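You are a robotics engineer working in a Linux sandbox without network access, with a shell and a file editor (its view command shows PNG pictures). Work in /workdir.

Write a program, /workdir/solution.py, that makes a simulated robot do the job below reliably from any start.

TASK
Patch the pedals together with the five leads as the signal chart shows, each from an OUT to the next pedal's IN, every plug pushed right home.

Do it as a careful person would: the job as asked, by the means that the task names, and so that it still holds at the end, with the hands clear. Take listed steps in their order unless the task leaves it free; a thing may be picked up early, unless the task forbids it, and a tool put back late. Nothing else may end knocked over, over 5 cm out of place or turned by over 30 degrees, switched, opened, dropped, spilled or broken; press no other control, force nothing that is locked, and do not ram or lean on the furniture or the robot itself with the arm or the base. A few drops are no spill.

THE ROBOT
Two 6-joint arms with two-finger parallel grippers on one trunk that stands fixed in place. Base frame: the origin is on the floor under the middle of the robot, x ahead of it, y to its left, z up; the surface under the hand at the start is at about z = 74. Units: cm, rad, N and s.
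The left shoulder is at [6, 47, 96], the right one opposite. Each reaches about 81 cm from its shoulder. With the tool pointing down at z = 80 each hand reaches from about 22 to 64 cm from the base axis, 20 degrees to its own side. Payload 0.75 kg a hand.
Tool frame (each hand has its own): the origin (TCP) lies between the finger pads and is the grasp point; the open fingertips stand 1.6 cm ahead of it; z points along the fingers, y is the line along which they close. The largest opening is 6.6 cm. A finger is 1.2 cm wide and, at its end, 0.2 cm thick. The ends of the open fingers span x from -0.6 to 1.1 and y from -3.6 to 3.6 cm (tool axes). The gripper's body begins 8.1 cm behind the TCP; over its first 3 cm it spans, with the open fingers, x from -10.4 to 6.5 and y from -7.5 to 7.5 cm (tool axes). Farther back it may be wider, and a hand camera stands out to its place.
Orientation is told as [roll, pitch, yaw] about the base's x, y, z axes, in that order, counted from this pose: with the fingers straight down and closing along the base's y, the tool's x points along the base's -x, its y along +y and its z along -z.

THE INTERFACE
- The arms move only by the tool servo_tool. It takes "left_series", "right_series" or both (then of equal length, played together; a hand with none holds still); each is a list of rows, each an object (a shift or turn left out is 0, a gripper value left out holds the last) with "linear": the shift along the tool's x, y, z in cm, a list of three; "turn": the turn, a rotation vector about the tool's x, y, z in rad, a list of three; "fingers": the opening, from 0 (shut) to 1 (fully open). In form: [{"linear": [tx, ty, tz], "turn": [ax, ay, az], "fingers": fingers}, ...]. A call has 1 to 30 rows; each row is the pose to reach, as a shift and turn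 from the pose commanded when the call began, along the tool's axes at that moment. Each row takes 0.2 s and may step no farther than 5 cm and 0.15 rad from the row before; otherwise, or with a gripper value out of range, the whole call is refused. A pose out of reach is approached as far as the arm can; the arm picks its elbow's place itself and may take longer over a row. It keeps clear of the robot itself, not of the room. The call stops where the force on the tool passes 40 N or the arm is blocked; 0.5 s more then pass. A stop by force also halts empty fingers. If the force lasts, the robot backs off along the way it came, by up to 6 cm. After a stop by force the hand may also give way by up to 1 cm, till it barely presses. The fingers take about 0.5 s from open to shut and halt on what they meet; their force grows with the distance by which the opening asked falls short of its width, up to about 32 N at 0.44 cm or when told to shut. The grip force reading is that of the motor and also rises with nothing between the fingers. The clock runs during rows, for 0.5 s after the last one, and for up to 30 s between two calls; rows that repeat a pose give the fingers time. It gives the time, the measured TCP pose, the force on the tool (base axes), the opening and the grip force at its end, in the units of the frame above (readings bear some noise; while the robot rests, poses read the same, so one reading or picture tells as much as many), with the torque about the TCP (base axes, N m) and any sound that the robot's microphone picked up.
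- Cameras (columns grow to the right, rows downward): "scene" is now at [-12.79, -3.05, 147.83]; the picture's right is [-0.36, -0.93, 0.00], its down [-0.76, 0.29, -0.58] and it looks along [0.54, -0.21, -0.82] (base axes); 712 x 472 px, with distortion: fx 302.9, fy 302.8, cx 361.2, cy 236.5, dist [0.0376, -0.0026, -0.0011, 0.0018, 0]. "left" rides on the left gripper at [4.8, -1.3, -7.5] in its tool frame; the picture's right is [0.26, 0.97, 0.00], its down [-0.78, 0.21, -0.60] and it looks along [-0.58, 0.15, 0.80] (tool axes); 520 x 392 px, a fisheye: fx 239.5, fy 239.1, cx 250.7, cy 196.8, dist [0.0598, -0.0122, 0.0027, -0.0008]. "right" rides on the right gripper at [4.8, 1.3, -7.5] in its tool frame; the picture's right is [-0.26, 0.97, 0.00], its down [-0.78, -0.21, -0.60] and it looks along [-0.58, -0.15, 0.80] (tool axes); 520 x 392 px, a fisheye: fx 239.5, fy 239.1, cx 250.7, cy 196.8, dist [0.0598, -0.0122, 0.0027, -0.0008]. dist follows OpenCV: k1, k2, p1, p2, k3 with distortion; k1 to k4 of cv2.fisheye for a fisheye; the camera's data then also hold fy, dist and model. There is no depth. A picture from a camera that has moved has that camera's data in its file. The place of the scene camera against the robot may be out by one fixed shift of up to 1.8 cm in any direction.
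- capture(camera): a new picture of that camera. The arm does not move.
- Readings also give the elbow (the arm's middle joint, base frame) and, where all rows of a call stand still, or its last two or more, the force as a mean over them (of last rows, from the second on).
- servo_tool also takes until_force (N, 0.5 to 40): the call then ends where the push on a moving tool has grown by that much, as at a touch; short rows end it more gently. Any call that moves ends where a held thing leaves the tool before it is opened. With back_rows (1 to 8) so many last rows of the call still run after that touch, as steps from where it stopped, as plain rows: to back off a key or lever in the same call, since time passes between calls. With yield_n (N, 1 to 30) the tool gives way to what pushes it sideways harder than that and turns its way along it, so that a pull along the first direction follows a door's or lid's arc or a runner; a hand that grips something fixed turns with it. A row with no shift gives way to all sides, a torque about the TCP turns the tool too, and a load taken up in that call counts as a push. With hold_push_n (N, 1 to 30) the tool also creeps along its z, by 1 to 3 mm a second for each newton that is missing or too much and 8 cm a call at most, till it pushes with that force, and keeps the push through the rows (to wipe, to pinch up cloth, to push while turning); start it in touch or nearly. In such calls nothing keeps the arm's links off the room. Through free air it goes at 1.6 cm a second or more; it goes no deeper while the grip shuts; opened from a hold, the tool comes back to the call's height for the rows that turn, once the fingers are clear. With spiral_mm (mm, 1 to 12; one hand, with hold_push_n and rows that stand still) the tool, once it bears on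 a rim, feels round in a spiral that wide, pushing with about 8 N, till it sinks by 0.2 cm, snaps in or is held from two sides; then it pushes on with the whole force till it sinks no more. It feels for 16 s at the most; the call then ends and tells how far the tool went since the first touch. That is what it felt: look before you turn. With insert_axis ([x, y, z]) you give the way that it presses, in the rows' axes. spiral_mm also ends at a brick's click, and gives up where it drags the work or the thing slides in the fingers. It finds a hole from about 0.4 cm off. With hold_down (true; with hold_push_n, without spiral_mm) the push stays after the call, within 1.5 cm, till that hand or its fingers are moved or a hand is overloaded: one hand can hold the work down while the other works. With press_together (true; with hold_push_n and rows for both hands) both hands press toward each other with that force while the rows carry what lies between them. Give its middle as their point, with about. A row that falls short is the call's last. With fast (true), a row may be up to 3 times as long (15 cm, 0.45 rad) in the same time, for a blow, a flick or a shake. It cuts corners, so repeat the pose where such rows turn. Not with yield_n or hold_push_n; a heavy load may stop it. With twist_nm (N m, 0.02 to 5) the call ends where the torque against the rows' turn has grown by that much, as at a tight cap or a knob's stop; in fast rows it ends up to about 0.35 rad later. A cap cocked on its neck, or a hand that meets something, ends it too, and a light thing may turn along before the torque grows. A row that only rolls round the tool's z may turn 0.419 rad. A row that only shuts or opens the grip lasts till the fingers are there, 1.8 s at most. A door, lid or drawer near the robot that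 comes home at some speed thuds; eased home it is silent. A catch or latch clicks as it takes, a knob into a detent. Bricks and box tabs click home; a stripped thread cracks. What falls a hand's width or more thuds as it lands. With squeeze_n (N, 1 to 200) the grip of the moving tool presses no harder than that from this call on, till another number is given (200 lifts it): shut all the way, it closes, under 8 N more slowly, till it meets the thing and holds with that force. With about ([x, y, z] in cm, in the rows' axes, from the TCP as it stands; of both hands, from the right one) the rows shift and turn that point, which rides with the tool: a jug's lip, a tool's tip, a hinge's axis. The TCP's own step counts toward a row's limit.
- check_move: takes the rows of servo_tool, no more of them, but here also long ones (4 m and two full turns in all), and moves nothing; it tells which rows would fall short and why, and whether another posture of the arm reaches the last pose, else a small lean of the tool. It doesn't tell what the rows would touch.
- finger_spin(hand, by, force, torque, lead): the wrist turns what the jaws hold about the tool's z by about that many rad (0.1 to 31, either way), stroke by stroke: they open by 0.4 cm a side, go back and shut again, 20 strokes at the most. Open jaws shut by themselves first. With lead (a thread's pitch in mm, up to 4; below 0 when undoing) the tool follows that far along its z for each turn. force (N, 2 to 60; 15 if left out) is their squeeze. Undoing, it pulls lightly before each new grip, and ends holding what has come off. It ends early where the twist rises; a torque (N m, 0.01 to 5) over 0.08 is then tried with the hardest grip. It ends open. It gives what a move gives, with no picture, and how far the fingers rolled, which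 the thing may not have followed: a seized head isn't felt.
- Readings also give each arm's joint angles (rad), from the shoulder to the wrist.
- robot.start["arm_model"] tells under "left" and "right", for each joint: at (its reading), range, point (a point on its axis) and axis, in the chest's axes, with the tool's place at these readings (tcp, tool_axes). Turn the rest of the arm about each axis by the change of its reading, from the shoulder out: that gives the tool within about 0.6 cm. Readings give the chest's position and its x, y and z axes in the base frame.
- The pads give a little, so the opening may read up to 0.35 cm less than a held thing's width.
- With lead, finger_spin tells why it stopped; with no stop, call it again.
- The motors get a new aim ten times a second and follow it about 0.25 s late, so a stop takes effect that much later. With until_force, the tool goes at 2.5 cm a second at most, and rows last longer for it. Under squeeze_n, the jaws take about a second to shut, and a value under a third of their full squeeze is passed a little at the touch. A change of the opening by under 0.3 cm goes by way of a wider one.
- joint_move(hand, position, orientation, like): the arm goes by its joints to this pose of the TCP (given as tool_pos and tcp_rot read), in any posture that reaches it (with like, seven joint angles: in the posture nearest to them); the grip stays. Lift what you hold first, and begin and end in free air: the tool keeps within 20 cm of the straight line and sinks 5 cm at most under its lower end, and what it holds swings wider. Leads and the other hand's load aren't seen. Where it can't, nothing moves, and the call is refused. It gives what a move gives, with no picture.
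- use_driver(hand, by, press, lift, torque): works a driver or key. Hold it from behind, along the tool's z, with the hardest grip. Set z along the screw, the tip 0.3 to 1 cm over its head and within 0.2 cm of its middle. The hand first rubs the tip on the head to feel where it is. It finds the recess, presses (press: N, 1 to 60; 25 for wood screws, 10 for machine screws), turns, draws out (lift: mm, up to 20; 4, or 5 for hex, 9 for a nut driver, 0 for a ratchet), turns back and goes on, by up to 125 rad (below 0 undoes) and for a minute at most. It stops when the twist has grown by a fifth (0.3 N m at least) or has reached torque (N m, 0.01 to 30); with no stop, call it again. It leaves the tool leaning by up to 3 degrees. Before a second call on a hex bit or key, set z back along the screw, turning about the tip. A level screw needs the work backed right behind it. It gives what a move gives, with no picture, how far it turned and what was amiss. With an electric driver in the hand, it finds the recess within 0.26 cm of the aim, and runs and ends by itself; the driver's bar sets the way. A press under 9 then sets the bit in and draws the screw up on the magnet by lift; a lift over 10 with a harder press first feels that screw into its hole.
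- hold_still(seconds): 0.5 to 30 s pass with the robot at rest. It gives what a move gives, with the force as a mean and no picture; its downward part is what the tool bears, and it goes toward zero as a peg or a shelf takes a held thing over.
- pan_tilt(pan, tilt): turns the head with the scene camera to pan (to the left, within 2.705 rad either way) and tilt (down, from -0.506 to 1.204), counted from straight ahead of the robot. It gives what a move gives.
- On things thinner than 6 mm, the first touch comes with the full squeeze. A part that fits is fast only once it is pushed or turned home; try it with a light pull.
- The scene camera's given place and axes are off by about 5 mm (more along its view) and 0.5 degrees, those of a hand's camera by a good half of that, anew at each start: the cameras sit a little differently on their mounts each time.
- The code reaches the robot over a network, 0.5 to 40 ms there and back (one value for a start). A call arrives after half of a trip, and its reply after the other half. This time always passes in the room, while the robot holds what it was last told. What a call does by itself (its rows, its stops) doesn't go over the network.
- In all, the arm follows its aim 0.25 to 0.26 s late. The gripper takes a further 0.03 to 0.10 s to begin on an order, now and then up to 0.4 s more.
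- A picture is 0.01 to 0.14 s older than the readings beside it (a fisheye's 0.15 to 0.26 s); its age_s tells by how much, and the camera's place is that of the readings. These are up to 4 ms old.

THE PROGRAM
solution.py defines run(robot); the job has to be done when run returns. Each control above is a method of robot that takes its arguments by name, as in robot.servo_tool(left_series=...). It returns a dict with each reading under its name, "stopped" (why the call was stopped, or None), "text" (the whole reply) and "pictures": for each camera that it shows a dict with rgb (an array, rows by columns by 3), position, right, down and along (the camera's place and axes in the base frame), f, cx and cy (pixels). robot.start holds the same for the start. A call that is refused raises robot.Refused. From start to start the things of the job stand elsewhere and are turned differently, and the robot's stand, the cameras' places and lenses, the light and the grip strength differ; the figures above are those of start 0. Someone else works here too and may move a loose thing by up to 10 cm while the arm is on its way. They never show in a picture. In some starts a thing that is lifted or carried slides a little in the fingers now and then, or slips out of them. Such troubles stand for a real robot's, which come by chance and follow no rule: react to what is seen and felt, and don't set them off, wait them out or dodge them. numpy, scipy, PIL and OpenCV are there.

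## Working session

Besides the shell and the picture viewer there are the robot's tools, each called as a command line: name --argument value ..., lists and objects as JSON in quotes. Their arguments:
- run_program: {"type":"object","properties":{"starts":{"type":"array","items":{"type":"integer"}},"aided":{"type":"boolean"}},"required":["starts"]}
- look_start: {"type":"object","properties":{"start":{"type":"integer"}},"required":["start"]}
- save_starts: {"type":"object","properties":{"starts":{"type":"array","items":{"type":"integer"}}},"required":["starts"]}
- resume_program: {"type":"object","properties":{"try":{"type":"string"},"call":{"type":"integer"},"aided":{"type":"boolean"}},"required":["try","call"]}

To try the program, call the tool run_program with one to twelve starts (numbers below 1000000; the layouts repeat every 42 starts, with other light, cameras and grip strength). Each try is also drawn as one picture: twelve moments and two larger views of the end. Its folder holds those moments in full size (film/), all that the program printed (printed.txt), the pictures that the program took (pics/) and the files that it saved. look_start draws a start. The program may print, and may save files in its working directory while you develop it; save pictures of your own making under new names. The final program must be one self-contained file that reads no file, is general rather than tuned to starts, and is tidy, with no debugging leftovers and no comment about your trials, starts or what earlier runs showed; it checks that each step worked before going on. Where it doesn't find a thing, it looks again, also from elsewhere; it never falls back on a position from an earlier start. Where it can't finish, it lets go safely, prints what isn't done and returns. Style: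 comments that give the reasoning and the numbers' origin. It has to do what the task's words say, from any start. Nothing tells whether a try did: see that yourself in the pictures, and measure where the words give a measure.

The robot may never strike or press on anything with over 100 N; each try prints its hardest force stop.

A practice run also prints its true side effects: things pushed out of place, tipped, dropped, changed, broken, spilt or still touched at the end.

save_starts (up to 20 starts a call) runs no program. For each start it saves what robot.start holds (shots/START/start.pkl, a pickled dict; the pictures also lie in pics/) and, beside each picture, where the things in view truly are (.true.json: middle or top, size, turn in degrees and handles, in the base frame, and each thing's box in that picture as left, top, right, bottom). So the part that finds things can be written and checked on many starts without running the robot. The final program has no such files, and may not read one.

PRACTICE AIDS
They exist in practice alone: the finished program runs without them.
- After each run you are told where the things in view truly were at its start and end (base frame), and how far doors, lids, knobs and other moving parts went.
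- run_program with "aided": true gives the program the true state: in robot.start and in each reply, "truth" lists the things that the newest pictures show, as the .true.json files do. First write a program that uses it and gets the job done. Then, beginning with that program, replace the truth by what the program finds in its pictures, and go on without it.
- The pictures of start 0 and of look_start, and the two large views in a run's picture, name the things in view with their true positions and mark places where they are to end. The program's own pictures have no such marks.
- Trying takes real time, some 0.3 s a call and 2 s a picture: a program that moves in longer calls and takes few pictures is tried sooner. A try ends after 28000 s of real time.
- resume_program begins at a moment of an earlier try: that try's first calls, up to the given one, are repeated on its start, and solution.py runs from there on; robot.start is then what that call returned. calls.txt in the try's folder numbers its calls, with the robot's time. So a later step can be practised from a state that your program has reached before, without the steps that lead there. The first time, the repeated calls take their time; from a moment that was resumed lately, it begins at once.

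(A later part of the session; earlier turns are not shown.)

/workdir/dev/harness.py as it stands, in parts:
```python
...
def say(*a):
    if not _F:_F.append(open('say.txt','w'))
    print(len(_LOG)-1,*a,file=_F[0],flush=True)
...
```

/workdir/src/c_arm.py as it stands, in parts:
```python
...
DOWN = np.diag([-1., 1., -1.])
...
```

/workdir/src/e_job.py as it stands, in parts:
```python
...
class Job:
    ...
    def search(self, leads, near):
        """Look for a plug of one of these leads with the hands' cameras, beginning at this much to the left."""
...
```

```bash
        place, axes = self.arm.pose()
        axis = axes @ self.axis
        return np.r_[place + axes @ self.middle, np.arctan2(axis[1], axis[0])]

    def tool_for(self, pose, roll=0.):
        """The tool's pose that puts the plug level at this pose."""
        axes = attitude(self.pitch, pose[3], roll)
        axes = turned(np.cross(axes @ self.axis, ahead(pose[3]))) @ axes
        return pose[:3] - axes @ self.middle, axes


class Job:
    def __init__(self, robot):
        self.robot, self.reply = robot, robot.start
        self.arms = [Arm(self, 'left'), Arm(self, 'right')]
        self.head_error, self.ready = 0., False
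        self.board, self.links, self.first_sight = None, [], None
        self.grip = None
        self.plugs = {}  # lead: poses of its loose plugs, as last seen
        self.seated = {}  # jack: the lead whose plug was seen in it
        self.misses = []  # (lead, pose, place on the barrel or None if no plug was there) of picks that failed

    def call(self, name, **arguments):
        reply = getattr(self.robot, name)(**arguments)
        if 'left_tool_pos' in reply:
            self.reply = reply
        return reply

    def look(self, arm, tag=''):
        view = arm.view(self.call('capture', camera=arm.name)['pictures'][arm.name])
        note(tag=tag, eye=view.eye, axes=view.axes, board=self.board.pose, pose=arm.pose(), mask=np.packbits(view.image[..., 3] > 0), grip=self.grip and self.grip.pose())  #D
        return view

    def overview(self):
        view = View(self.call('capture', camera='scene')['pictures']['scene'])
        view.eye[2] -= self.head_error
        note(tag='scene', eye=view.eye, axes=view.axes)  #D
        return view

    def park(self, *arms):
        """Straight up out of the cables, then aside, out of the head camera's view."""
        for arm in arms or self.arms:
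            place, axes = arm.pose()
            goal = np.array([33., 44 * arm.side, 100])
            if np.linalg.norm(place - goal) > 4:
                arm.go(goal, attitude(0), via=[(np.r_[place[:2], max(place[2], 90)], axes)], speed=4.5)

    def viewpoint(self, arm, back, left, up, pitch_deg, swing_deg=0, roll_deg=0):
        place = laid(self.board.pose, np.array([[-back, left, up]]))[0, 0]
        pitch, swing, roll = np.radians([pitch_deg, swing_deg * arm.side, roll_deg * arm.side])
        return place, attitude(pitch, self.board.pose[3] + swing, roll)

    def arm_near(self, left):
        """The arm for a place this far left of the board's middle, with the other one out of its way."""
        near, far = self.arms if laid(self.board.pose, np.array([[-8, left, 0]]))[0, 0, 1] > 0 else self.arms[::-1]
        self.park(far)
        return near

    # ------------------------------------------------------------ getting ready

    def read_room(self):
        for pan, tilt in ((0, .9), (.15, .75), (-.15, .75), (0, 1.05)):
            self.call('pan_tilt', pan=pan, tilt=tilt)
            view = self.overview()
            board, score = find_board(view)
            chain = read_chart(view, board) if score > .5 else None
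            if chain:
                # The pedals' known spacing gives the head camera's true height over the table.
                error = board.pose[2] - TABLE_Z - JACK_HEIGHT
                self.head_error += error
                view.eye[2] -= error
                board.pose[2] -= error
                order = [board.pedals.index(name) for name in chain]
                self.board, self.links = board, [(2 * a + 1, 2 * b) for a, b in zip(order, order[1:])]
                self.first_sight = view, board
                return
        raise Trouble('the pedals and their chart could not be made out')

    def calibrate(self, arm):
        """Find the camera against the fingers, then the arm against the jacks from three sides."""
        for pitch in (0, .3, -.25):
            if pitch:
                arm.go(arm.pose()[0], attitude(pitch))
            views, openings = [], []
            for opening in (1.2, FULL_OPENING):
                arm.fingers(opening)
                views.append(View(self.call('capture', camera=arm.name)['pictures'][arm.name]))
                views[-1].eye, views[-1].axes = arm.mount
                openings.append(arm.get('opening'))
            shift = camera_shift(views, openings)
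            if shift is not None:
                arm.camera_shift = shift
                break
        sightings = []
        for back, left, *rest in ((8, 16, 10, 35), (13, 2, 12, 35, -10, -15), (8, 10.5, 4.5, 20, 0, -10)):
            arm.go(*self.viewpoint(arm, back, left * arm.side, *rest), speed=4)
            view = self.look(arm, 'cal')
            rings = find_jacks(view, self.board, 2.5 if sightings else 6)
            if len(rings) < 2:
                break
            sightings.append((view, np.array([self.board.jack(jack) for jack in rings]),
                              np.array([pixel for pixel, _ in rings.values()])))
            miss = arm.calibrate(sightings)
        self.park(arm)
        if len(sightings) < 3 or miss > 1.5:
            raise Trouble(f'the {arm.name} hand did not see the jacks where the head did')
        say('calibrated', arm.name, np.degrees(arm.joint_error), arm.base_error, arm.camera_shift, miss)  #D

    def prepare(self):
        self.park()
        self.read_room()
        for arm in self.arms:
            self.calibrate(arm)
        before = self.board
        self.find_board_again()
        if np.linalg.norm(self.board.corners() - before.corners(), axis=1).max() > .4:
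            raise Trouble('the board moved while the arms were calibrated on it')
        self.ready = True

    # ------------------------------------------------------------ finding things

    def find_board_again(self):
        self.park()
        view = self.overview()
        for reach in (1.5, 13.5):
            board, score = follow_board(view, self.board, *self.first_sight, reach)
            if score > (.85 if reach < 2 else .6):
                self.board = board
                say('board', round(score, 2), board.pose - self.first_sight[1].pose, truth('pedalboard'))  #D
                return view
        raise Trouble('the board is not to be seen')

    def missed(self, lead, pose):
        """The places on the barrel of the picks that failed on this plug; None where it was not there at all."""
        return [place for name, where, place in self.misses
                if name == lead and np.linalg.norm(where[:3] - pose[:3]) < 2.5]

    def loose_plugs(self, view, low, high):
        """The plugs that this picture shows loose on the table between two corners: {lead: poses}."""
        view.hide(self.board.corners(.3))
        view.hide(grid((0, PLATFORM[1, 0]), (-70, 70), [PLATFORM[1, 2]]))
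        for jack in self.seated:
            view.hide(plug_corners(self.board.plug(jack))[0])
        wanted = {lead: 2 - list(self.seated.values()).count(lead) for lead in LEADS}
        found = []
        for lead in filter(wanted.get, LEADS):
            for pose, score in find_plugs(view, lead, low, high):
                # A cable across a plug spoils its match, so what was seen before counts too.
                score += .12 * any(np.linalg.norm(old[:3] - pose[:3]) < 1 for old in self.plugs.get(lead, ()))
                score -= .25 * self.missed(lead, pose).count(None)
                if all(np.linalg.norm(pose[:3] - self.board.jack(jack)) < 36
                       for jack in self.seated if self.seated[jack] == lead):
                    found.append((score, lead, pose))
        plugs, taken = {}, []
        for score, lead, pose in sorted(found, key=lambda match: -match[0]):
            barrel = pose[:3] - 1.8 * ahead(pose[3])
            if score > .55 and wanted[lead] and all(np.linalg.norm(barrel - other) > 1.1 for other in taken):
                plugs.setdefault(lead, []).append(pose)
                wanted[lead] -= 1
                say('  seen', lead, pose, round(score, 2))  #D
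            taken.append(barrel)
        return plugs

    def survey(self):
        view = self.find_board_again()
        x, y = self.board.pose[:2]
        self.plugs = self.loose_plugs(view, (PLATFORM[1, 0] - 1, y - 58), (x + BOARD_DEPTH + 2, y + 58))

    def search(self, leads, near):
        """Look for a plug of one of these leads with the hands' cameras, beginning at this much to the left."""
        places = grid((7, 17), span(-42, 42, 14))
        for back, left in sorted(places, key=lambda place: abs(place[1] - near) + place[0]):
            arm = self.arm_near(left)
            place, axes = self.viewpoint(arm, back, left, 12, 0)
            place[0] = max(place[0], PLATFORM[1, 0] + 9)
            arm.go(place, axes, speed=4, opening=FULL_OPENING)
            plugs = self.loose_plugs(self.look(arm, 'search'), place[:2] - (8, 14), place[:2] + (16, 14))
            say('SEARCH', back, left, list(plugs))  #D
            found = {lead: plugs[lead] for lead in leads if lead in plugs}
            if found:
                self.park()
                self.plugs.update(found)
                return
        self.misses.clear()
        raise Trouble(f"no loose {' or '.join(leads)} plug is to be seen")

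    def sight_board(self, view, reach, filled=()):
        """Put the board where this hand's picture shows it; returns the jacks that were made out."""
        filled, shown = {*self.seated, *filled}, view.image[..., 3].copy()
        for jack in filled:
            view.hide(plug_corners(self.board.plug(jack))[0])
        jacks = find_jacks(view, self.board, reach, filled)
        view.image[..., 3] = shown
        if jacks:
            before = self.board  #D
            self.board = fit_board(view, self.board, jacks)
            say('  rings', [k for k in jacks if k not in filled], [k for k in jacks if k in filled], 'moved', self.board.pose - before.pose)  #D
        return jacks

    # ------------------------------------------------------------ taking up and laying down

    def crowding(self, place, axes):
        """A cost for the hand coming near the platform, the board or a seated plug."""
        points = place + HAND @ axes.T
        local, half = self.board.local(points), BOARD_LENGTH / 2
        gaps = [clearance(points, *PLATFORM) - .7,
                clearance(local, (-.3, -half, -5), (BOARD_DEPTH, half, 3.2)),
                clearance(local, (1.2, -half, -5), (BOARD_DEPTH, half, 4.5))]
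        gaps += [clearance(local - (0, self.board.offset(jack), 0), (-4.5, -.65, -.65), (0, .65, .65))
                 for jack in self.seated]
        return 8 * np.sum(np.maximum(.7 - np.array(gaps), 0) ** 2)

    def lean_at_plug(self, arm, pose, pitch):
        """The best roll for gripping a plug on the table at this pitch: (cost, roll)."""
        def cost(roll):
            axes = attitude(pitch, pose[3], roll)
            place = grip_place(pose, axes)
            return arm.strain(place, axes, 53) + self.crowding(place, axes) + 60 * roll ** 2

        return min((cost(roll), roll) for roll in (0, .15, -.15, .3, -.3))

    def lean_at_jack(self, arm, jack, pitch):
        """The best roll at a jack: (cost, roll). Rolling toward its own shoulder spares the arm's reach."""
        def cost(roll):
            axes = attitude(pitch, self.board.pose[3], roll)
            return arm.strain(grip_place(self.board.plug(jack), axes), axes, 50) + 10 * roll ** 2

        return min((cost(roll), roll) for roll in -arm.side * np.radians((0, 10, 20, 30)))

    def choose(self, *leans):
        """The arm and pitch that suit all of some places best: (cost, arm, pitch, a roll for each place)."""
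        choices = []
        for arm, pitch in itertools.product(self.arms, np.radians((-17, -10, -3, 4, 11, 18, 25, 32))):
            costs, rolls = zip(*(lean(arm, where, pitch) for lean, where in leans))
            choices.append((sum(costs) + 25 * (pitch - .3) ** 2, arm, pitch, *rolls))
        say('choose', [(float(round(c[0], 1)), c[1].name, np.degrees(c[2:]).round()) for c in sorted(choices, key=lambda c: c[0])[:1]])  #D
        return min(choices, key=lambda choice: choice[0])

    def take_hold(self, arm, lead, pose, pitch):
        """Shut the fingers on the plug between them, and see where along it they hold."""
        arm.fingers(0)
        if not arm.holding():
            raise Trouble(f"the fingers shut to {arm.get('opening')} cm on the {lead} plug")
        place, axes = arm.pose()
        axis = np.cross(axes[:, 1], UP)  # the pads have squared the plug
        pose = np.r_[pose[:3], np.arctan2(axis[1], axis[0])]
        pose[:3] -= leftward(pose[3]) * ((pose[:3] - place) @ axes[:, 1]) / (leftward(pose[3]) @ axes[:, 1])
        view = self.look(arm, 'held ' + lead)
        change, score = match_bent(view, lead, pose, grid(span(-.8, .8, .2), [0], [0], [0], [0]), (.1, .06, 0, .015, 0))
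        say('  held', arm.get('opening'), change, round(score, 2), 'nod', match_bent(view, lead, pose, change, (.1, .06, 0, .015, .03))[0][4].round(2), truth(lead + ' plug'))  #D
        if score < .4:
            raise Trouble(f'what the fingers hold does not look like the {lead} plug')
        pose[:3] += change[0] * ahead(pose[3]) + change[1] * leftward(pose[3])
        self.grip = Grip(arm, lead, pose, pitch)

    def pick(self, arm, lead, pose, pitch, roll):
        """Grip a plug that lies on the table. Returns whether it lay flat and free, as a true grip needs."""
        def over(height, opening=3., along=GRIP):
            axes = attitude(pitch, pose[3], roll)
            return grip_place(pose, axes, opening, along) + height * UP, axes

        failed = self.missed(lead, pose)
        self.misses.append((lead, pose, None))
        place, axes = over(7.5)
        arm.go(place, axes, via=[(np.r_[place[:2], 90], axes)], speed=4, opening=3)
        pose, score = match_plug(self.look(arm, 'hover ' + lead), lead, pose, 2.4, .3, .3, .12)
        say('  hover', pose, round(score, 2))  #D
        if score < .5:
            raise Trouble(f'the {lead} plug is not where it seemed to be')
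        self.misses[-1] = lead, pose, np.nan
        # Shut fingers slip past any cable that hangs over the plug, and push it aside as they open.
        arm.play([arm.command] * 3, .1)
        arm.go(*over(1.7), via=[over(6)], speed=2)
        arm.fingers(3)
        view = self.look(arm, 'low ' + lead)
        pose, score = match_plug(view, lead, pose, .8, .15, .25, .1)
        if score < .45:
            raise Trouble(f'the {lead} plug moved as the fingers came near')
        along, opening, in_the_way = free_grip(view, pose, failed)
        say('  low', pose, round(score, 2), 'grip', along, opening, round(in_the_way, 2))  #D
        self.misses[-1] = lead, pose, along
        arm.go(*over(1.5, opening, along), opening=opening, speed=.5)
        for height in [1., .6] + list(np.arange(arm.touch_height + .1, -1, -.3)):
            place, axes = over(height, opening, along)
            arm.go(place, axes, speed=.4, free=False)
            if arm.pose()[0][2] > place[2] + (.17 if height < arm.touch_height + .2 else .3):
                break
        arm.relax()
        height += arm.pose()[0][2] - place[2]
        say('  touch %.2f usual %.2f' % (height, arm.touch_height))  #D
        arm.touch_height = min(arm.touch_height, height)
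        self.take_hold(arm, lead, pose, pitch)
        self.misses.pop()
        return height < arm.touch_height + .35

    def carry(self, *move, **options):
        self.grip.arm.go(*move, **options)
        if not self.grip.arm.holding():
            raise Trouble(f'the {self.grip.lead} plug slipped out of the fingers')

    def way_out(self, height):
        """Poses that bring the held plug from where it is to this height, in front of the board."""
        (place, axes), via = self.grip.arm.pose(), []
        if self.seated and self.board.local(place)[0] > -18:
            # Backward first, so that the shaft comes out from under whatever hangs over it.
            for length in (4.5, 2.5):
                back = place + .7 * UP - length * (axes @ self.grip.axis)
                if self.crowding(back, axes) <= self.crowding(place, axes):
                    via, place = [(place + .7 * UP, axes), (back, axes)], back
                    break
        via.append((np.r_[place[:2], max(height, place[2])], axes))
        beyond = self.board.local(place)[0] + 8
        return via + [(via[-1][0] - beyond * ahead(self.board.pose[3]), axes)] * int(beyond > 0)

    def lay_down(self, jack):
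        """Lay the held plug on a free spot of the table, toward its jack, to be gripped afresh."""
        grip, board, now = self.grip, self.board, self.grip.pose()
        others = [(outline(poses), 3.5) for lead, poses in self.plugs.items() if lead != grip.lead]
        others += [(outline([board.plug(end) for end in link]), 4) for link in self.links
                   if all(end in self.seated for end in link)]
        tied = [board.offset(end) for end, lead in self.seated.items() if lead == grip.lead]
        spots = []
        for depth, left in grid(span(-16, -8, 2), board.local(now[:3])[1] + span(-18, 18, 1.5)):
            pose = np.r_[laid(board.pose, np.array([[depth, left, 0]]))[0, 0, :2], TABLE_Z + PLUG_RADIUS, board.pose[3]]
            cost = .003 * (left - board.offset(jack)) ** 2 + .003 * np.sum((pose[:2] - now[:2]) ** 2)
            for end in tied:
                pose[3] += splay(left - end)
                cost += .3 * max(abs(abs(left - end) - 11) - 3, 0) ** 2
            spots.append((cost + sum(hindrance(points, pose, room) for points, room in others), pose))
        spots.sort(key=lambda spot: spot[0])
        leans = [(self.lean_at_plug(grip.arm, pose, grip.pitch), cost, pose) for cost, pose in spots[:40]]
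        (_, roll), _, pose = min(leans, key=lambda lean: lean[0][0] + lean[1])
        place, axes = grip.tool_for(pose, roll)
        say('LAY DOWN', grip.lead, pose)  #D
        self.carry(place + 1.2 * UP, axes, via=self.way_out(83) + [(np.r_[place[:2], 83], axes)], speed=2)
        grip.arm.go(place + .2 * UP, axes, speed=.5, free=False)

    def let_go(self, arm):
        arm.fingers(2.5)
        self.grip = None

    # ------------------------------------------------------------ plugging in

    def look_past(self, tag):
        """A picture by the hand that holds a plug, with that plug masked, after seeing that it has not slid."""
        grip = self.grip
        view, pose = self.look(grip.arm, tag + ' ' + grip.lead), grip.pose()
        change, score = match_bent(view, grip.lead, pose, grid(span(-1.6, 1.6, .2), [0], [0], [0], span(-.3, .3, .1)),
                                   (.1, .06, 0, .015, .03))
        say('  in hand', change, round(score, 2))  #D
        if score < .4 or abs(change[0]) > .8 or abs(change[4]) > .2:
            raise Trouble(f'the {grip.lead} plug has slid in the fingers')
        if abs(change[0]) > .25:
            grip.middle = grip.middle + change[0] * grip.axis
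        for corners in plug_corners(grip.pose()):
            view.hide(corners)
        return view

    def before(self, jack, roll, gap, left=0., up=0.):
        """The tool's pose with the held plug's tip this far from a jack, and so much to its left and above it."""
        pose = self.board.plug(jack, -gap)
        return self.grip.tool_for(pose + np.r_[left * leftward(pose[3]) + up * UP, 0], roll)

    def push(self, jack, roll, left=0., up=0.):
        """Push along the jack's axis, harder by steps while the plug stalls; returns the depth reached.

        The jack's spring gives at about 10 N and the loose board at little more, so no more is used than it takes.
        """
        grip, arm, way = self.grip, self.grip.arm, ahead(self.board.pose[3])

        def depth_now():
            return (grip.pose()[:3] - self.board.jack(jack)) @ way + TIP

        force, depth, snapped = 0., depth_now(), False
        for _ in range(30):
            share = float(depth < .6)  # once in, the jack guides the plug
            place, axes = self.before(jack, roll, -depth - (.4 if share or force else .6), left, up)
            reply = arm.press(place, axes, way, force, axes @ grip.tip)
            gain, depth = depth_now() - depth, depth_now()
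            say('  push %.0f depth %.2f' % (force, depth), 'off', self.board.local(arm.pose()[0] - place + self.board.pose[:3])[1:], 'rot', np.degrees(turn_of(arm.pose()[1] @ axes.T)).round(1), np.round(arm.get('force')), 'TRUE', true_miss(grip.lead, self.board.offset(jack)))  #D
            if snapped or reply['stopped'] or depth > HOME_DEPTH + .8 or not arm.holding():
                break
            snapped = 'snap' in reply['text']  # one more step then presses it right home
            if gain < .15 and not snapped:
                if force >= (4 if depth < 1 else 18):
                    break
                force += 2
        arm.relax()
        return depth

    def insert(self, jack, roll):
        """Carry the held plug to its jack, find the jack from above and from close by, and push it in."""
        arm = self.grip.arm
        # Lined up, the ring is half behind a finger; it shows between the two from a little aside.
        aside = .8 * (arm.mount[0] + arm.camera_shift)[1]
        high = self.before(jack, roll, 4, aside, 4.5)
        self.carry(*high, via=self.way_out(high[0][2]), speed=2)
        if not self.sight_board(self.look_past('high'), 2.5):
            raise Trouble('the jacks are no longer where they were')
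        via = [self.before(jack, roll, 4.5, aside, up) for up in (3, 0)]
        # The jack takes a plug that is 0.2 off. The picture tells the height least well, so that is varied first.
        for left, up in ((0, 0), (0, .25), (0, -.25), (.25, 0), (-.25, 0)):
            self.carry(*self.before(jack, roll, 3.5, aside), via=via, speed=1.2)
            if jack not in self.sight_board(self.look_past('stage'), .8):
                say('  TARGET RING NOT SEEN')  #D
            for gap in (2, 1.1, .5):
                self.carry(*self.before(jack, roll, gap, left, up), speed=.6)
            say('  aim', left, up, self.board.local(self.grip.pose()[:3] + TIP * ahead(self.grip.pose()[3])) - (0, self.board.offset(jack), 0), 'TRUE', true_miss(self.grip.lead, self.board.offset(jack)))  #D
            if self.push(jack, roll, left, up) > 1.2:
                return
            say('RIM')  #D
            via = [self.before(jack, roll, 2, left, up), self.before(jack, roll, 4.5, aside)]
        self.carry(*via[-1], via=via[:1], speed=1.2)
        raise Trouble(f'the {self.grip.lead} plug does not find {self.board.name(jack)}')

    def depth_of(self, arm, lead, jack, roll):
        """How deep a plug sits in a jack, as seen from above, or None if it is not there."""
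        axes = attitude(.3, self.board.pose[3], roll)
        for back, up in ((1.5, 7), (4, 8), (-1, 9)):
            place = grip_place(self.board.plug(jack, HOME_DEPTH - back), axes) + up * UP
            now, now_axes = arm.pose()
            arm.go(place, axes, via=[(now + max(place[2] - 2 - now[2], 0) * UP, now_axes)], speed=2.5)
            view = self.look(arm, 'seat ' + lead)
            if self.sight_board(view, 1.5, [jack]):
                change, score = match_bent(view, lead, self.board.plug(jack), grid(span(-2.6, .4, .2), [0], [0], [0], [0]),
                                           (.1, .05, 0, .02, 0), front=.1)
                say('  seat', jack, change, round(score, 2), 'TRUE', true_miss(lead, self.board.offset(jack)))  #D
                if score > .5 and abs(change[1]) < .5:
                    return HOME_DEPTH + change[0]
        return None

    def make_sure(self, arm, lead, jack, pitch, roll):
        """See that a plug sits right home; if it stands out, grip it where it is and push again."""
        self.seated.pop(jack, None)
        for _ in range(4):
            depth = self.depth_of(arm, lead, jack, roll)
            if depth is None:
                raise Trouble(f'the {lead} plug is not in {self.board.name(jack)}')
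            if depth > HOME_DEPTH - .35:
                self.seated[jack] = lead
                return
            say('NOT HOME', lead, jack, depth)  #D
            pose = self.board.plug(jack, depth)
            axes = attitude(pitch, pose[3], roll)
            place = grip_place(pose, axes, along=GRIP - .5)
            arm.go(place, axes, via=[(place + 5 * UP, axes)], speed=1.2, opening=2.5)
            self.take_hold(arm, lead, pose, pitch)
            self.push(jack, roll)
            self.let_go(arm)
        self.seated[jack] = lead
        raise Trouble(f'the {lead} plug does not go home in {self.board.name(jack)}')

    def plug_in(self, lead, pose, jack):
        """Put a loose plug into a jack. One that is awkward to reach is only moved to a better place."""
        cost, arm, pitch, first_roll, roll = self.choose((self.lean_at_plug, pose), (self.lean_at_jack, jack))
        easier = self.choose((self.lean_at_plug, pose)) if cost > 12 else None
        moving = easier is not None and easier[0] + self.choose((self.lean_at_jack, jack))[0] < cost - 8
        if moving:
            _, arm, pitch, first_roll = easier
        try:
            if not self.pick(arm, lead, pose, pitch, first_roll) or moving:
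                raise Trouble(f'the {lead} plug lay awkwardly')
            self.insert(jack, roll)
        except Trouble:
            if self.grip and arm.holding():
                self.lay_down(jack)
            raise
        finally:
            self.let_go(arm)
        self.make_sure(arm, lead, jack, pitch, roll)
        say('RESULT', lead, jack)  #D

    def step(self):
        """Put in the second plug of a lead that is half done, or else begin another lead."""
        self.survey()
        for link in self.links:
            for jack, other in (link, link[::-1]):
                if jack not in self.seated and other in self.seated:
                    lead = self.seated[other]
                    if lead not in self.plugs:
                        self.search([lead], (self.board.offset(jack) + self.board.offset(other)) / 2)
                    return self.plug_in(lead, self.plugs[lead][0], jack)
        if not self.plugs:
            self.search([lead for lead in LEADS if lead not in self.seated.values()], 0)
        done = [link for link in self.links if link[0] in self.seated]
        self.plug_in(*plan(self.board, self.links, done, self.plugs,
                           lambda lead, pose: 2 * len(self.missed(lead, pose))))

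    def inspect(self):
        """Look at every plug once more, since later work may have pulled at its lead."""
        self.find_board_again()
        for jack, lead in sorted(self.seated.items()):
            arm = self.arm_near(self.board.offset(jack))
            self.make_sure(arm, lead, jack, .3, self.lean_at_jack(arm, jack, .3)[1])
        self.park()

    def work(self):
        troubles = []
        while len(troubles) < 14:
            try:
                if not self.ready:
                    self.prepare()
                elif len(self.seated) < 2 * len(self.links):
                    self.step()
                else:
                    self.inspect()
                    print('All five leads are patched, and every plug was seen right home.')
                    print(len(troubles), 'troubles')  #D
                    return
            except (Trouble, self.robot.Refused) as trouble:
                troubles.append(trouble)
                say('TROUBLE', trouble)  #D
        for arm in self.arms:
            with contextlib.suppress(Trouble, self.robot.Refused):
                self.let_go(arm)
                self.park(arm)
        empty = [self.board.name(jack) for link in self.links for jack in link if jack not in self.seated]
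        print(f"Not done: {troubles[-1]}. Jacks without their plug: {', '.join(empty) if self.links else 'all'}.")


def run(robot):
    Job(robot).work()
E
sed -i 's/^import functools/import contextlib\nimport functools/' src/a_head.py
sh dev/build.sh
cat > dev/t_plan.py <<'E'
exec(open('dev/lib.py').read())
names=list(PEDALS);order=[0,2,1,3,5,4];links=[(2*a+1,2*b) for a,b in zip(order,order[1:])]
out=[];say=lambda *a:out.append(a)
for s in map(int,sys.argv[1:] or range(42)):
    pic,T,st=shot(s,'scene');TT=T
    tb=true_board(T)
    if tb is None or any(len(true_plugs(T,l))<2 for l in LEADS): print(s,'truth incomplete');continue
    class R: start=st
    J=Job(R);J.board=Board(tb,names);J.links=links
    plugs={l:[np.r_[p[:2],74.65,wrapped(2*p[3])/2] for p in true_plugs(T,l)] for l in LEADS};done=[];txt=''
    for k in range(5):
        out.clear();lead,pose,jack=plan(J.board,links,done,plugs,lambda *a:0)
        if k==0: txt+='%4.1f '%out[0][1]
        link=next(l for l in links if jack in l);other=[p for p in plugs[lead] if p is not pose][0]
        c1=J.choose((J.lean_at_plug,pose),(J.lean_at_jack,jack));J.seated[jack]=lead
        land=landing(J.board,jack,other);j2=sum(link)-jack
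        c2=J.choose((J.lean_at_plug,land),(J.lean_at_jack,j2));J.seated[j2]=lead
        txt+='| %s %2d d%3d %4.1f %4.1f '%(lead[0],jack,J.board.local(other[:3])[1]-J.board.offset(jack),c1[0],c2[0])
        done.append(link);del plugs[lead]
    print('%2d x%2d'%(s,tb[0]),txt,flush=True)
E
time python3 dev/t_plan.py
```

```text
 0 x42  5.8 | b  3 d-14  0.0  0.2 | y  5 d 12  0.5  0.0 | r  4 d 19  0.2  0.0 | g  8 d-13  1.0  0.0 | w  7 d -8  0.0  0.0 
 1 x43  3.0 | y  5 d  9  0.3  0.0 | b  3 d-18  0.0  0.3 | w 10 d  9  0.0  0.3 | g  8 d-16  1.0  0.0 | r  4 d 21  0.6  0.0 
 2 x51  2.2 | w 10 d 12  0.0  1.1 | b  6 d  9  1.9  0.1 | g  8 d-19  0.2  0.0 | y  5 d 15  1.8  0.0 | r  4 d 22  2.1  0.0 
 3 x42  2.7 | y  2 d-12  0.1  0.3 | b  3 d-19  0.0  0.3 | r  4 d 15  1.9  0.2 | w  7 d-13  1.3  0.0 | g  8 d-22  1.0  0.0 
 4 x44  3.9 | y  2 d -8  0.0  0.7 | r  4 d 15  0.3  0.0 | b  3 d-19  0.8  0.8 | w  7 d-12  0.0  0.0 | g  8 d-25  0.4  0.0 
 5 x53  3.8 | y  5 d 10  0.8  0.0 | b  3 d-15  0.0  2.2 | r  4 d 26  1.0  0.0 | w 10 d  8  0.2  4.2 | g  8 d-15  1.8  0.0 
 6 x48  4.4 | w 10 d 14  0.1  1.3 | g  8 d-13  1.8  0.0 | y  6 d 18  0.7  0.0 | b  2 d-16  0.0  0.1 | r  4 d 23  1.6  0.0 
 7 x42  2.7 | b  3 d-14  0.0  0.0 | w 10 d 11  0.9  1.3 | g  8 d-18  0.3  0.0 | y  2 d -7  0.0  0.3 | r  4 d 18  0.0  0.0 
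 8 x54  5.5 | b  6 d  9  3.6  0.0 | g  8 d-15  1.9  0.0 | w  7 d -8  3.0  0.0 | y  5 d 16  1.6  0.0 | r  4 d 33  2.2  0.0 
 9 x50  5.0 | w 10 d  9  0.3  0.3 | g  8 d-19  0.4  0.0 | y  1 d-12  0.0  4.0 | b  3 d-13  3.0  0.1 | r  2 d 22  0.7  5.9 
10 x50  3.2 | y  5 d 11  1.3  0.0 | b  3 d-16  0.0  3.4 | w 10 d  9  0.0  1.3 | g  8 d-17  0.3  0.0 | r  4 d 25  0.5  0.0 
11 x45  2.6 | y  2 d-11  1.2  0.7 | b  3 d-20  0.0  0.3 | r  4 d 16  3.1  0.3 | w  7 d-13  0.0  1.8 | g  8 d-23  2.1  0.0 
12 x43  4.1 | w 10 d 12  0.0  0.2 | g  8 d-21  1.3  0.0 | y  6 d 17  0.5  0.0 | b  2 d-15  0.0  0.9 | r  4 d 21  0.3  0.0 
13 x44  2.0 | y  2 d-10  0.1  0.3 | b  3 d-19  0.0  1.5 | r  4 d 18  0.0  0.0 | w  7 d-15  0.2  0.0 | g  8 d-16  4.5  0.0 
14 x45  3.7 | b  3 d-15  0.0  0.6 | w  7 d -8  1.2  0.0 | y  5 d 16  0.0  0.0 | g  8 d-16  0.5  0.0 | r  4 d 24  1.7  0.0 
15 x50  5.5 | b  3 d-13  0.0  0.8 | w  7 d-16  4.4  0.1 | g  8 d-30  1.8  0.0 | y  2 d -6  0.0  0.1 | r  4 d 21  0.6  0.0 
16 x50  2.6 | y  5 d  9  0.0  0.0 | b  3 d-21  0.0  0.5 | r  4 d 16  0.0  0.0 | w  7 d-19  3.9  0.0 | g  8 d-19  2.5  0.0 
17 x44  3.2 | y  5 d 11  0.7  0.0 | b  3 d-16  0.0  0.4 | r  4 d 28  2.0  0.0 | w 10 d 11  0.0  0.2 | g  8 d-20  0.5  0.0 
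18 x50  4.5 | b  3 d -8  0.0  3.9 | w 10 d  9  0.0  1.1 | y  5 d 23  2.9  0.0 | g  8 d-19  0.7  0.0 | r  4 d 34  0.7  0.0 
19 x52  4.2 | b  3 d-13  1.4  4.9 | w 10 d 12  0.0  1.5 | y  5 d 20  2.2  0.0 | r  4 d 31  2.7  0.0 | g  8 d-16  1.1  0.0 
20 x51  3.8 | b  3 d-16  0.0  2.8 | w 10 d 10  0.0  1.4 | y  5 d 18  1.0  0.0 | r  4 d 29  0.4  0.0 | g  8 d-13  0.3  0.0 
21 x50  1.8 | y  5 d 14  3.3  0.1 | b  3 d-17  1.5  0.9 | r  4 d 19  1.8  0.0 | w 10 d  8  0.3  0.5 | g  8 d-16  1.6  0.0 
22 x49  4.9 | y  5 d 13  1.2  0.0 | b  3 d-15  0.0  3.2 | r  4 d 30  1.1  0.0 | w 10 d 13  0.0  0.7 | g  8 d-11  0.6  0.0 
23 x49  2.0 | y  5 d  8  0.4  0.0 | b  3 d-16  0.0  1.7 | r  4 d 21  0.1  0.0 | w 10 d 12  0.0  1.5 | g  8 d-16  0.3  0.0 
24 x44  3.9 | y  5 d 10  0.9  0.0 | b  3 d-15  0.0  0.6 | r  4 d 23  2.1  0.0 | w  7 d-12  0.0  0.0 | g  8 d-18  0.4  0.0 
25 x48  4.7 | r  5 d 13  1.8  0.0 | y  1 d-13  0.0  0.9 | b  3 d-17  2.5  1.4 | w  7 d-11  0.3  0.0 | g  8 d-19  1.5  0.0 
26 x44  3.1 | y  5 d 11  0.3  0.0 | b  3 d-19  0.0  1.5 | r  4 d 21  0.0  0.0 | w  7 d-16  0.1  0.0 | g  8 d-24  0.5  0.0 
27 x49  4.9 | g  8 d-15  0.9  0.0 | w 10 d 15  0.0  2.2 | y  5 d 15  0.3  0.0 | b  6 d  7  1.2  0.0 | r  4 d 32  0.4  0.0 
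28 x53  2.4 | y  5 d 11  2.6  0.0 | b  3 d-15  0.6  5.5 | w 10 d 12  0.0  1.3 | g  8 d-16  0.3  0.0 | r  4 d 20  2.6  0.0 
29 x54  2.7 | y  5 d 16  1.2  0.0 | b  3 d-17  0.0  2.9 | r  4 d 24  0.6  0.0 | w 10 d  8  0.0  3.2 | g  8 d-17  1.2  0.0 
30 x43  3.3 | w 10 d 17  0.0  0.2 | b  6 d  9  0.1  0.0 | y  5 d 13  0.9  0.0 | g  8 d-16  0.7  0.0 | r  4 d 28  1.6  0.0 
31 x50  5.9 | g  8 d-17  2.1  0.0 | y  1 d-10  0.0  0.3 | b  2 d-18  0.0  0.0 | w 10 d 18  0.3  2.3 | r  3 d 24  0.3  0.3 
32 x49  2.6 | y  5 d 11  0.8  0.0 | b  3 d-17  0.0  1.5 | r  4 d 20  0.0  0.0 | w  7 d-12  1.7  0.0 | g  8 d-16  0.3  0.0 
33 x43  4.5 | w 10 d 15  0.0  0.3 | g  8 d-16  1.3  0.0 | y  6 d 17  1.6  0.0 | b  2 d-16  0.0  0.8 | r  4 d 20  0.4  0.0 
34 x50  1.9 | y  2 d-11  0.0  0.3 | b  3 d-18  0.0  1.4 | w  7 d -9  2.5  0.0 | r  4 d 17  0.6  0.0 | g  8 d-20  1.2  0.0 
35 x53  3.2 | b  3 d-14  0.0  3.6 | w 10 d  9  0.0  2.4 | y  2 d -6  0.0  1.5 | g  8 d-18  1.5  0.0 | r  4 d 20  1.7  0.0 
36 x43  2.5 | g  8 d-16  1.4  0.3 | w 10 d 17  0.2  0.3 | b  6 d 12  0.0  1.4 | y  5 d 17  2.5  0.1 | r  4 d 21  8.0  0.0 
37 x48  5.5 | y  1 d -9  0.0  0.3 | b  3 d-14  0.0  2.3 | r  2 d 23  0.1  0.7 | w 10 d 11  0.0  0.6 | g  8 d-16  0.0  0.0 
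38 x50  1.6 | y  5 d  9  0.6  0.0 | b  3 d-18  0.0  2.0 | w 10 d  8  0.0  1.8 | g  8 d-16  0.4  0.0 | r  4 d 18  0.3  0.0 
39 x50  2.6 | y  2 d-10  0.0  0.3 | b  3 d-17  0.0  1.5 | r  4 d 19  1.9  0.0 | w 10 d  9  0.0  2.2 | g  8 d-19  1.7  0.0 
40 x50  3.2 | y  5 d 12  2.2  0.0 | b  3 d-20  5.4  2.2 | r  4 d 17  1.2  0.0 | w  7 d-14  0.3  0.0 | g  8 d-26  0.3  0.0 
41 x51  5.5 | b  6 d  8  0.3  0.0 | w 10 d 12  1.5  2.8 | g 11 d  5  0.1  3.1 | y  5 d 20  0.2  0.0 | r  4 d 30  0.9  0.0 
real	4m46.422s
user	4m44.843s
sys	0m0.974s
```

```bash
cd /workdir && cat > dev/sum.py <<'E'
import sys,glob,re
for d in sorted(glob.glob('runs/'+sys.argv[1]+'*')):
    try: L=open(d+'/say.txt').read().split('\n')
    except Exception as e: print(d,e);continue
    res=[l for l in L if 'RESULT' in l];b=[l for l in L if ' board ' in l[:12]]
    print('==',d[5:],'results',len(res),'snaps',sum('heard: snap' in l for l in L),'| last',b[-1][:48] if b else '')
    for l in L:
        if re.search('TROUBLE|RIM|NOT HOME|NOT SEEN|LAY DOWN|SEARCH|Traceback|Error|SLID|  \| (?!heard: snap$)',l): print('   ',l[:170])
E
```

```text
(no output)
```

run_program --starts '[109,111,120,121,124,128]' --aided true

```text
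start 109: the program ran to its end; ended at 766 s after 487 calls; force stops 5, the hardest at 40 N; side effects: none; picture: runs/017_start109/film.png
truly, at the start (base frame, cm): red patch lead middle [21.2, 9.9, 74.4]; red plug middle [32.9, 13.5, 74.6], turned -86.0 degrees; red plug middle [33.1, 8.1, 74.7], turned -85.0 degrees; yellow patch lead middle [30.4, 7.2, 74.3]; yellow plug middle [42.1, 10.1, 74.6], turned -89.0 degrees; yellow plug middle [42.2, 4.9, 74.6], turned -89.0 degrees; blue patch lead middle [28.4, -10.8, 74.5]; blue plug middle [37.9, -3.2, 74.6], turned -62.0 degrees; blue plug middle [40.1, -7.7, 74.7], turned -63.0 degrees; white patch lead middle [28.7, -14.4, 74.5]; white plug middle [41.4, -15.3, 74.6], turned -105.0 degrees; white plug middle [38.6, -20.4, 74.6], turned -104.0 degrees; green patch lead middle [21.2, -34.1, 74.3]; green plug middle [32.3, -29.4, 74.6], turned -79.0 degrees; green plug middle [33.3, -34.5, 74.6], turned -79.0 degrees; pedalboard middle [54.7, -1.9, 78.5], turned -88.0 degrees
truly, at the end (base frame, cm): red patch lead middle [37.4, 9.3, 77.5]; red plug middle [47.7, 13.5, 78.6], turned -88.0 degrees; red plug middle [48.1, 0.7, 78.6], turned -89.0 degrees; yellow patch lead middle [36.8, 11.1, 77.0]; yellow plug middle [47.5, 19.1, 78.6], turned -88.0 degrees; yellow plug middle [48.0, 4.3, 78.6], turned -89.0 degrees; blue patch lead middle [36.9, 2.2, 77.7]; blue plug middle [47.8, 9.9, 78.6], turned -88.0 degrees; blue plug middle [48.3, -4.9, 78.6], turned -88.0 degrees; white patch lead middle [37.6, -16.3, 77.1]; white plug middle [48.4, -8.5, 78.6], turned -88.0 degrees; white plug middle [48.9, -23.3, 78.6], turned -89.0 degrees; green patch lead middle [37.5, -20.8, 77.2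]; green plug middle [48.6, -14.1, 78.6], turned -88.0 degrees; green plug middle [49.0, -26.9, 78.6], turned -89.0 degrees; scrap tray middle [36.5, 75.3, 75.5], turned -90.0 degrees
All five leads are patched, and every plug was seen right home.
0 troubles

start 111: the program ran to its end; ended at 755 s after 476 calls; force stops 2, the hardest at 40 N; side effects: none; picture: runs/017_start111/film.png
truly, at the start (base frame, cm): red patch lead middle [35.3, 44.4, 74.3]; red plug middle [47.3, 45.9, 74.6], turned -96.0 degrees; red plug middle [46.8, 40.7, 74.6], turned -96.0 degrees; yellow patch lead middle [29.7, 21.5, 74.3]; yellow plug middle [41.2, 25.0, 74.6], turned -86.0 degrees; yellow plug middle [41.6, 19.8, 74.6], turned -86.0 degrees; blue patch lead middle [30.1, 11.4, 74.3]; blue plug middle [42.3, 11.5, 74.6], turned -102.0 degrees; blue plug middle [41.2, 6.4, 74.6], turned -102.0 degrees; white patch lead middle [24.5, 0.3, 74.3]; white plug middle [36.5, 0.5, 74.6], turned -101.0 degrees; white plug middle [35.5, -4.6, 74.6], turned -101.0 degrees; green patch lead middle [28.7, -23.2, 74.3]; green plug middle [38.5, -16.2, 74.6], turned -67.0 degrees; green plug middle [40.6, -21.0, 74.6], turned -67.0 degrees; pedalboard middle [55.3, 7.0, 78.5], turned -87.0 degrees
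truly, at the end (base frame, cm): red patch lead middle [37.1, 19.8, 77.2]; red plug middle [47.8, 27.8, 78.6], turned -87.0 degrees; red plug middle [48.6, 13.0, 78.6], turned -87.0 degrees; yellow patch lead middle [37.2, 15.2, 77.0]; yellow plug middle [48.1, 22.2, 78.6], turned -87.0 degrees; yellow plug middle [48.8, 9.4, 78.6], turned -87.0 degrees; blue patch lead middle [37.8, 10.3, 76.6]; blue plug middle [48.3, 18.6, 78.6], turned -87.0 degrees; blue plug middle [49.1, 3.8, 78.6], turned -87.0 degrees; white patch lead middle [38.6, -7.8, 77.3]; white plug middle [49.3, 0.2, 78.6], turned -87.0 degrees; white plug middle [50.1, -14.5, 78.6], turned -87.0 degrees; green patch lead middle [38.7, -12.3, 77.0]; green plug middle [49.5, -5.4, 78.6], turned -87.0 degrees; green plug middle [50.3, -18.1, 78.6], turned -87.0 degrees; valve holder middle [41.5, -75.4, 75.3], turned -90.0 degrees
All five leads are patched, and every plug was seen right home.
0 troubles

start 120: the program ran to its end; ended at 810 s after 514 calls; force stops 2, the hardest at 40 N; side effects: none; picture: runs/017_start120/film.png
truly, at the start (base frame, cm): red patch lead middle [14.3, 12.0, 74.3]; red plug middle [24.5, 18.4, 74.6], turned -70.0 degrees; red plug middle [26.3, 13.5, 74.6], turned -70.0 degrees; yellow patch lead middle [23.3, 9.3, 74.3]; yellow plug middle [35.5, 10.8, 74.6], turned -111.0 degrees; yellow plug middle [33.7, 5.9, 74.6], turned -111.0 degrees; blue patch lead middle [23.4, -2.3, 74.3]; blue plug middle [35.3, 0.0, 74.6], turned -92.0 degrees; blue plug middle [35.2, -5.2, 74.6], turned -92.0 degrees; white patch lead middle [20.7, -18.2, 74.3]; white plug middle [31.7, -13.3, 74.6], turned -78.0 degrees; white plug middle [32.7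, -18.4, 74.6], turned -78.0 degrees; green patch lead middle [22.2, -39.3, 74.3]; green plug middle [32.8, -33.6, 74.6], turned -74.0 degrees; green plug middle [34.3, -38.5, 74.6], turned -74.0 degrees; pedalboard middle [49.0, -10.2, 78.5], turned -91.0 degrees
truly, at the end (base frame, cm): red patch lead middle [32.8, 3.5, 77.3]; red plug middle [44.0, 11.0, 78.6], turned -90.0 degrees; red plug middle [43.8, -3.8, 78.6], turned -91.0 degrees; yellow patch lead middle [32.9, -2.4, 77.2]; yellow plug middle [43.9, 5.4, 78.6], turned -90.0 degrees; yellow plug middle [43.8, -7.4, 78.6], turned -91.0 degrees; blue patch lead middle [32.7, -5.5, 76.9]; blue plug middle [43.9, 1.8, 78.6], turned -90.0 degrees; blue plug middle [43.7, -13.0, 78.6], turned -91.0 degrees; white patch lead middle [32.5, -24.0, 77.2]; white plug middle [43.7, -16.6, 78.6], turned -90.0 degrees; white plug middle [43.5, -31.4, 78.6], turned -91.0 degrees; green patch lead middle [32.2, -28.4, 77.0]; green plug middle [43.6, -22.2, 78.6], turned -90.0 degrees; green plug middle [43.2, -35.0, 78.6], turned -91.0 degrees; scrap tray middle [31.5, 75.3, 75.5], turned -90.0 degrees
All five leads are patched, and every plug was seen right home.
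0 troubles

start 121: the program ran to its end; ended at 795 s after 501 calls; force stops 6, the hardest at 40 N; side effects: none; picture: runs/017_start121/film.png
truly, at the start (base frame, cm): red patch lead middle [41.1, 40.9, 74.3]; red plug middle [53.2, 40.6, 74.6], turned -104.0 degrees; red plug middle [52.0, 35.5, 74.6], turned -104.0 degrees; yellow patch lead middle [26.1, 16.7, 74.3]; yellow plug middle [38.1, 17.9, 74.6], turned -97.0 degrees; yellow plug middle [37.5, 12.8, 74.6], turned -97.0 degrees; blue patch lead middle [27.9, 3.9, 74.3]; blue plug middle [40.0, 4.5, 74.6], turned -100.0 degrees; blue plug middle [39.1, -0.7, 74.6], turned -100.0 degrees; white patch lead middle [30.5, -5.8, 74.3]; white plug middle [42.4, -7.9, 74.6], turned -112.0 degrees; white plug middle [40.4, -12.7, 74.6], turned -112.0 degrees; green patch lead middle [30.7, -23.3, 74.3]; green plug middle [42.6, -21.6, 74.6], turned -94.0 degrees; green plug middle [42.2, -26.8, 74.6], turned -94.0 degrees; pedalboard middle [54.3, 1.5, 78.5], turned -90.0 degrees
truly, at the end (base frame, cm): red patch lead middle [38.2, 10.9, 77.3]; red plug middle [48.3, 4.4, 78.6], turned -91.0 degrees; red plug middle [48.4, 17.2, 78.6], turned -90.0 degrees; yellow patch lead middle [37.5, 15.6, 76.5]; yellow plug middle [48.4, 22.8, 78.6], turned -90.0 degrees; yellow plug middle [48.3, 8.0, 78.6], turned -91.0 degrees; blue patch lead middle [37.1, 6.3, 77.2]; blue plug middle [48.3, 13.6, 78.6], turned -90.0 degrees; blue plug middle [48.2, -1.2, 78.6], turned -91.0 degrees; white patch lead middle [37.3, -11.8, 76.5]; white plug middle [48.2, -4.8, 78.6], turned -90.0 degrees; white plug middle [48.1, -19.6, 78.6], turned -91.0 degrees; green patch lead middle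 [36.9, -16.7, 77.1]; green plug middle [48.2, -10.4, 78.6], turned -90.0 degrees; green plug middle [48.1, -23.2, 78.6], turned -91.0 degrees
All five leads are patched, and every plug was seen right home.
1 troubles

start 124: the program ran to its end; ended at 541 s after 288 calls; force stops 4, the hardest at 41 N; side effects: none; picture: runs/017_start124/film.png
truly, at the start (base frame, cm): red patch lead middle [28.6, 15.5, 74.3]; red plug middle [38.8, 22.0, 74.6], turned -70.0 degrees; red plug middle [40.6, 17.1, 74.6], turned -70.0 degrees; yellow patch lead middle [31.3, 9.2, 74.3]; yellow plug middle [42.8, 12.8, 74.6], turned -85.0 degrees; yellow plug middle [43.3, 7.6, 74.6], turned -85.0 degrees; blue patch lead middle [30.1, -12.8, 74.4]; blue plug middle [40.4, -5.9, 74.6], turned -68.0 degrees; blue plug middle [41.6, -10.6, 74.7], turned -64.0 degrees; white patch lead middle [31.0, -16.8, 74.5]; white plug middle [43.2, -18.0, 74.6], turned -109.0 degrees; white plug middle [41.0, -23.0, 74.6], turned -107.0 degrees; green patch lead middle [37.2, -45.3, 74.3]; green plug middle [46.0, -37.2, 74.6], turned -59.0 degrees; green plug middle [48.7, -41.6, 74.6], turned -59.0 degrees; pedalboard middle [56.0, -2.9, 78.5], turned -92.0 degrees
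truly, at the end (base frame, cm): red patch lead middle [28.6, 15.5, 74.3]; red plug middle [38.8, 22.0, 74.6], turned -70.0 degrees; red plug middle [40.6, 17.1, 74.6], turned -70.0 degrees; yellow patch lead middle [38.6, 6.8, 77.2]; yellow plug middle [50.1, 12.8, 78.6], turned -92.0 degrees; yellow plug middle [49.6, 0.1, 78.6], turned -92.0 degrees; blue patch lead middle [33.1, 2.8, 75.3]; blue plug middle [40.4, -6.0, 74.6], turned -129.0 degrees; blue plug middle [38.0, -7.8, 74.7], turned -164.0 degrees; white patch lead middle [37.5, 5.5, 76.3]; white plug middle [43.7, -3.3, 74.7], turned -156.0 degrees; white plug middle [49.2, 3.7, 78.6], turned -92.0 degrees; green patch lead middle [28.8, -17.6, 74.3]; green plug middle [41.5, -14.9, 74.6], turned -93.0 degrees; green plug middle [37.2, -28.3, 74.6], turned -132.0 degrees; scrap tray middle [36.5, 75.3, 75.5], turned -90.0 degrees
Not done: the left arm was stopped: stopped in row 7 (left hand): the force on the tool passed its limit at 40 N (the readings are from after the stop); the commanded pose is now the measured one. Jacks without their plug: TUNER OUT, CHORUS IN, FUZZ OUT, DRIVE IN, DRIVE OUT, ECHO IN, ECHO OUT, REVERB IN.

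start 128: the program ran to its end; ended at 726 s after 352 calls; force stops 1, the hardest at 40 N; side effects: none; picture: runs/017_start128/film.png
truly, at the start (base frame, cm): red patch lead middle [23.4, 32.1, 74.3]; red plug middle [35.3, 29.9, 74.6], turned -113.0 degrees; red plug middle [33.2, 25.1, 74.6], turned -113.0 degrees; yellow patch lead middle [24.4, 12.2, 74.3]; yellow plug middle [34.5, 18.8, 74.6], turned -69.0 degrees; yellow plug middle [36.4, 13.9, 74.6], turned -69.0 degrees; blue patch lead middle [28.1, 1.3, 74.4]; blue plug middle [38.9, 7.0, 74.6], turned -74.0 degrees; blue plug middle [40.1, 2.0, 74.6], turned -74.0 degrees; white patch lead middle [33.2, -3.5, 74.5]; white plug middle [44.1, -8.3, 74.6], turned -125.0 degrees; white plug middle [42.1, -11.5, 74.6], turned -120.0 degrees; green patch lead middle [32.6, -27.3, 74.3]; green plug middle [44.6, -26.0, 74.6], turned -96.0 degrees; green plug middle [44.0, -31.2, 74.6], turned -96.0 degrees; pedalboard middle [57.2, 0.3, 78.5], turned -91.0 degrees
truly, at the end (base frame, cm): red patch lead middle [23.4, 32.1, 74.3]; red plug middle [35.3, 29.9, 74.6], turned -113.0 degrees; red plug middle [33.2, 25.1, 74.6], turned -113.0 degrees; yellow patch lead middle [24.4, 12.2, 74.3]; yellow plug middle [34.5, 18.8, 74.6], turned -69.0 degrees; yellow plug middle [36.4, 13.9, 74.6], turned -69.0 degrees; blue patch lead middle [40.5, 5.4, 76.5]; blue plug middle [41.6, 12.6, 74.7], turned 128.0 degrees; blue plug middle [50.9, 12.4, 78.6], turned 90.0 degrees; white patch lead middle [41.6, -9.6, 77.5]; white plug middle [50.6, -6.0, 78.6], turned -92.0 degrees; white plug middle [50.3, -20.8, 78.6], turned -92.0 degrees; green patch lead middle [32.6, -27.5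, 74.3]; green plug middle [44.6, -26.0, 74.6], turned -96.0 degrees; green plug middle [44.0, -31.2, 74.6], turned -96.0 degrees
Not done: the blue plug lay awkwardly. Jacks without their plug: TUNER OUT, CHORUS IN, CHORUS OUT, FUZZ IN, DRIVE IN, ECHO OUT, REVERB IN.
```

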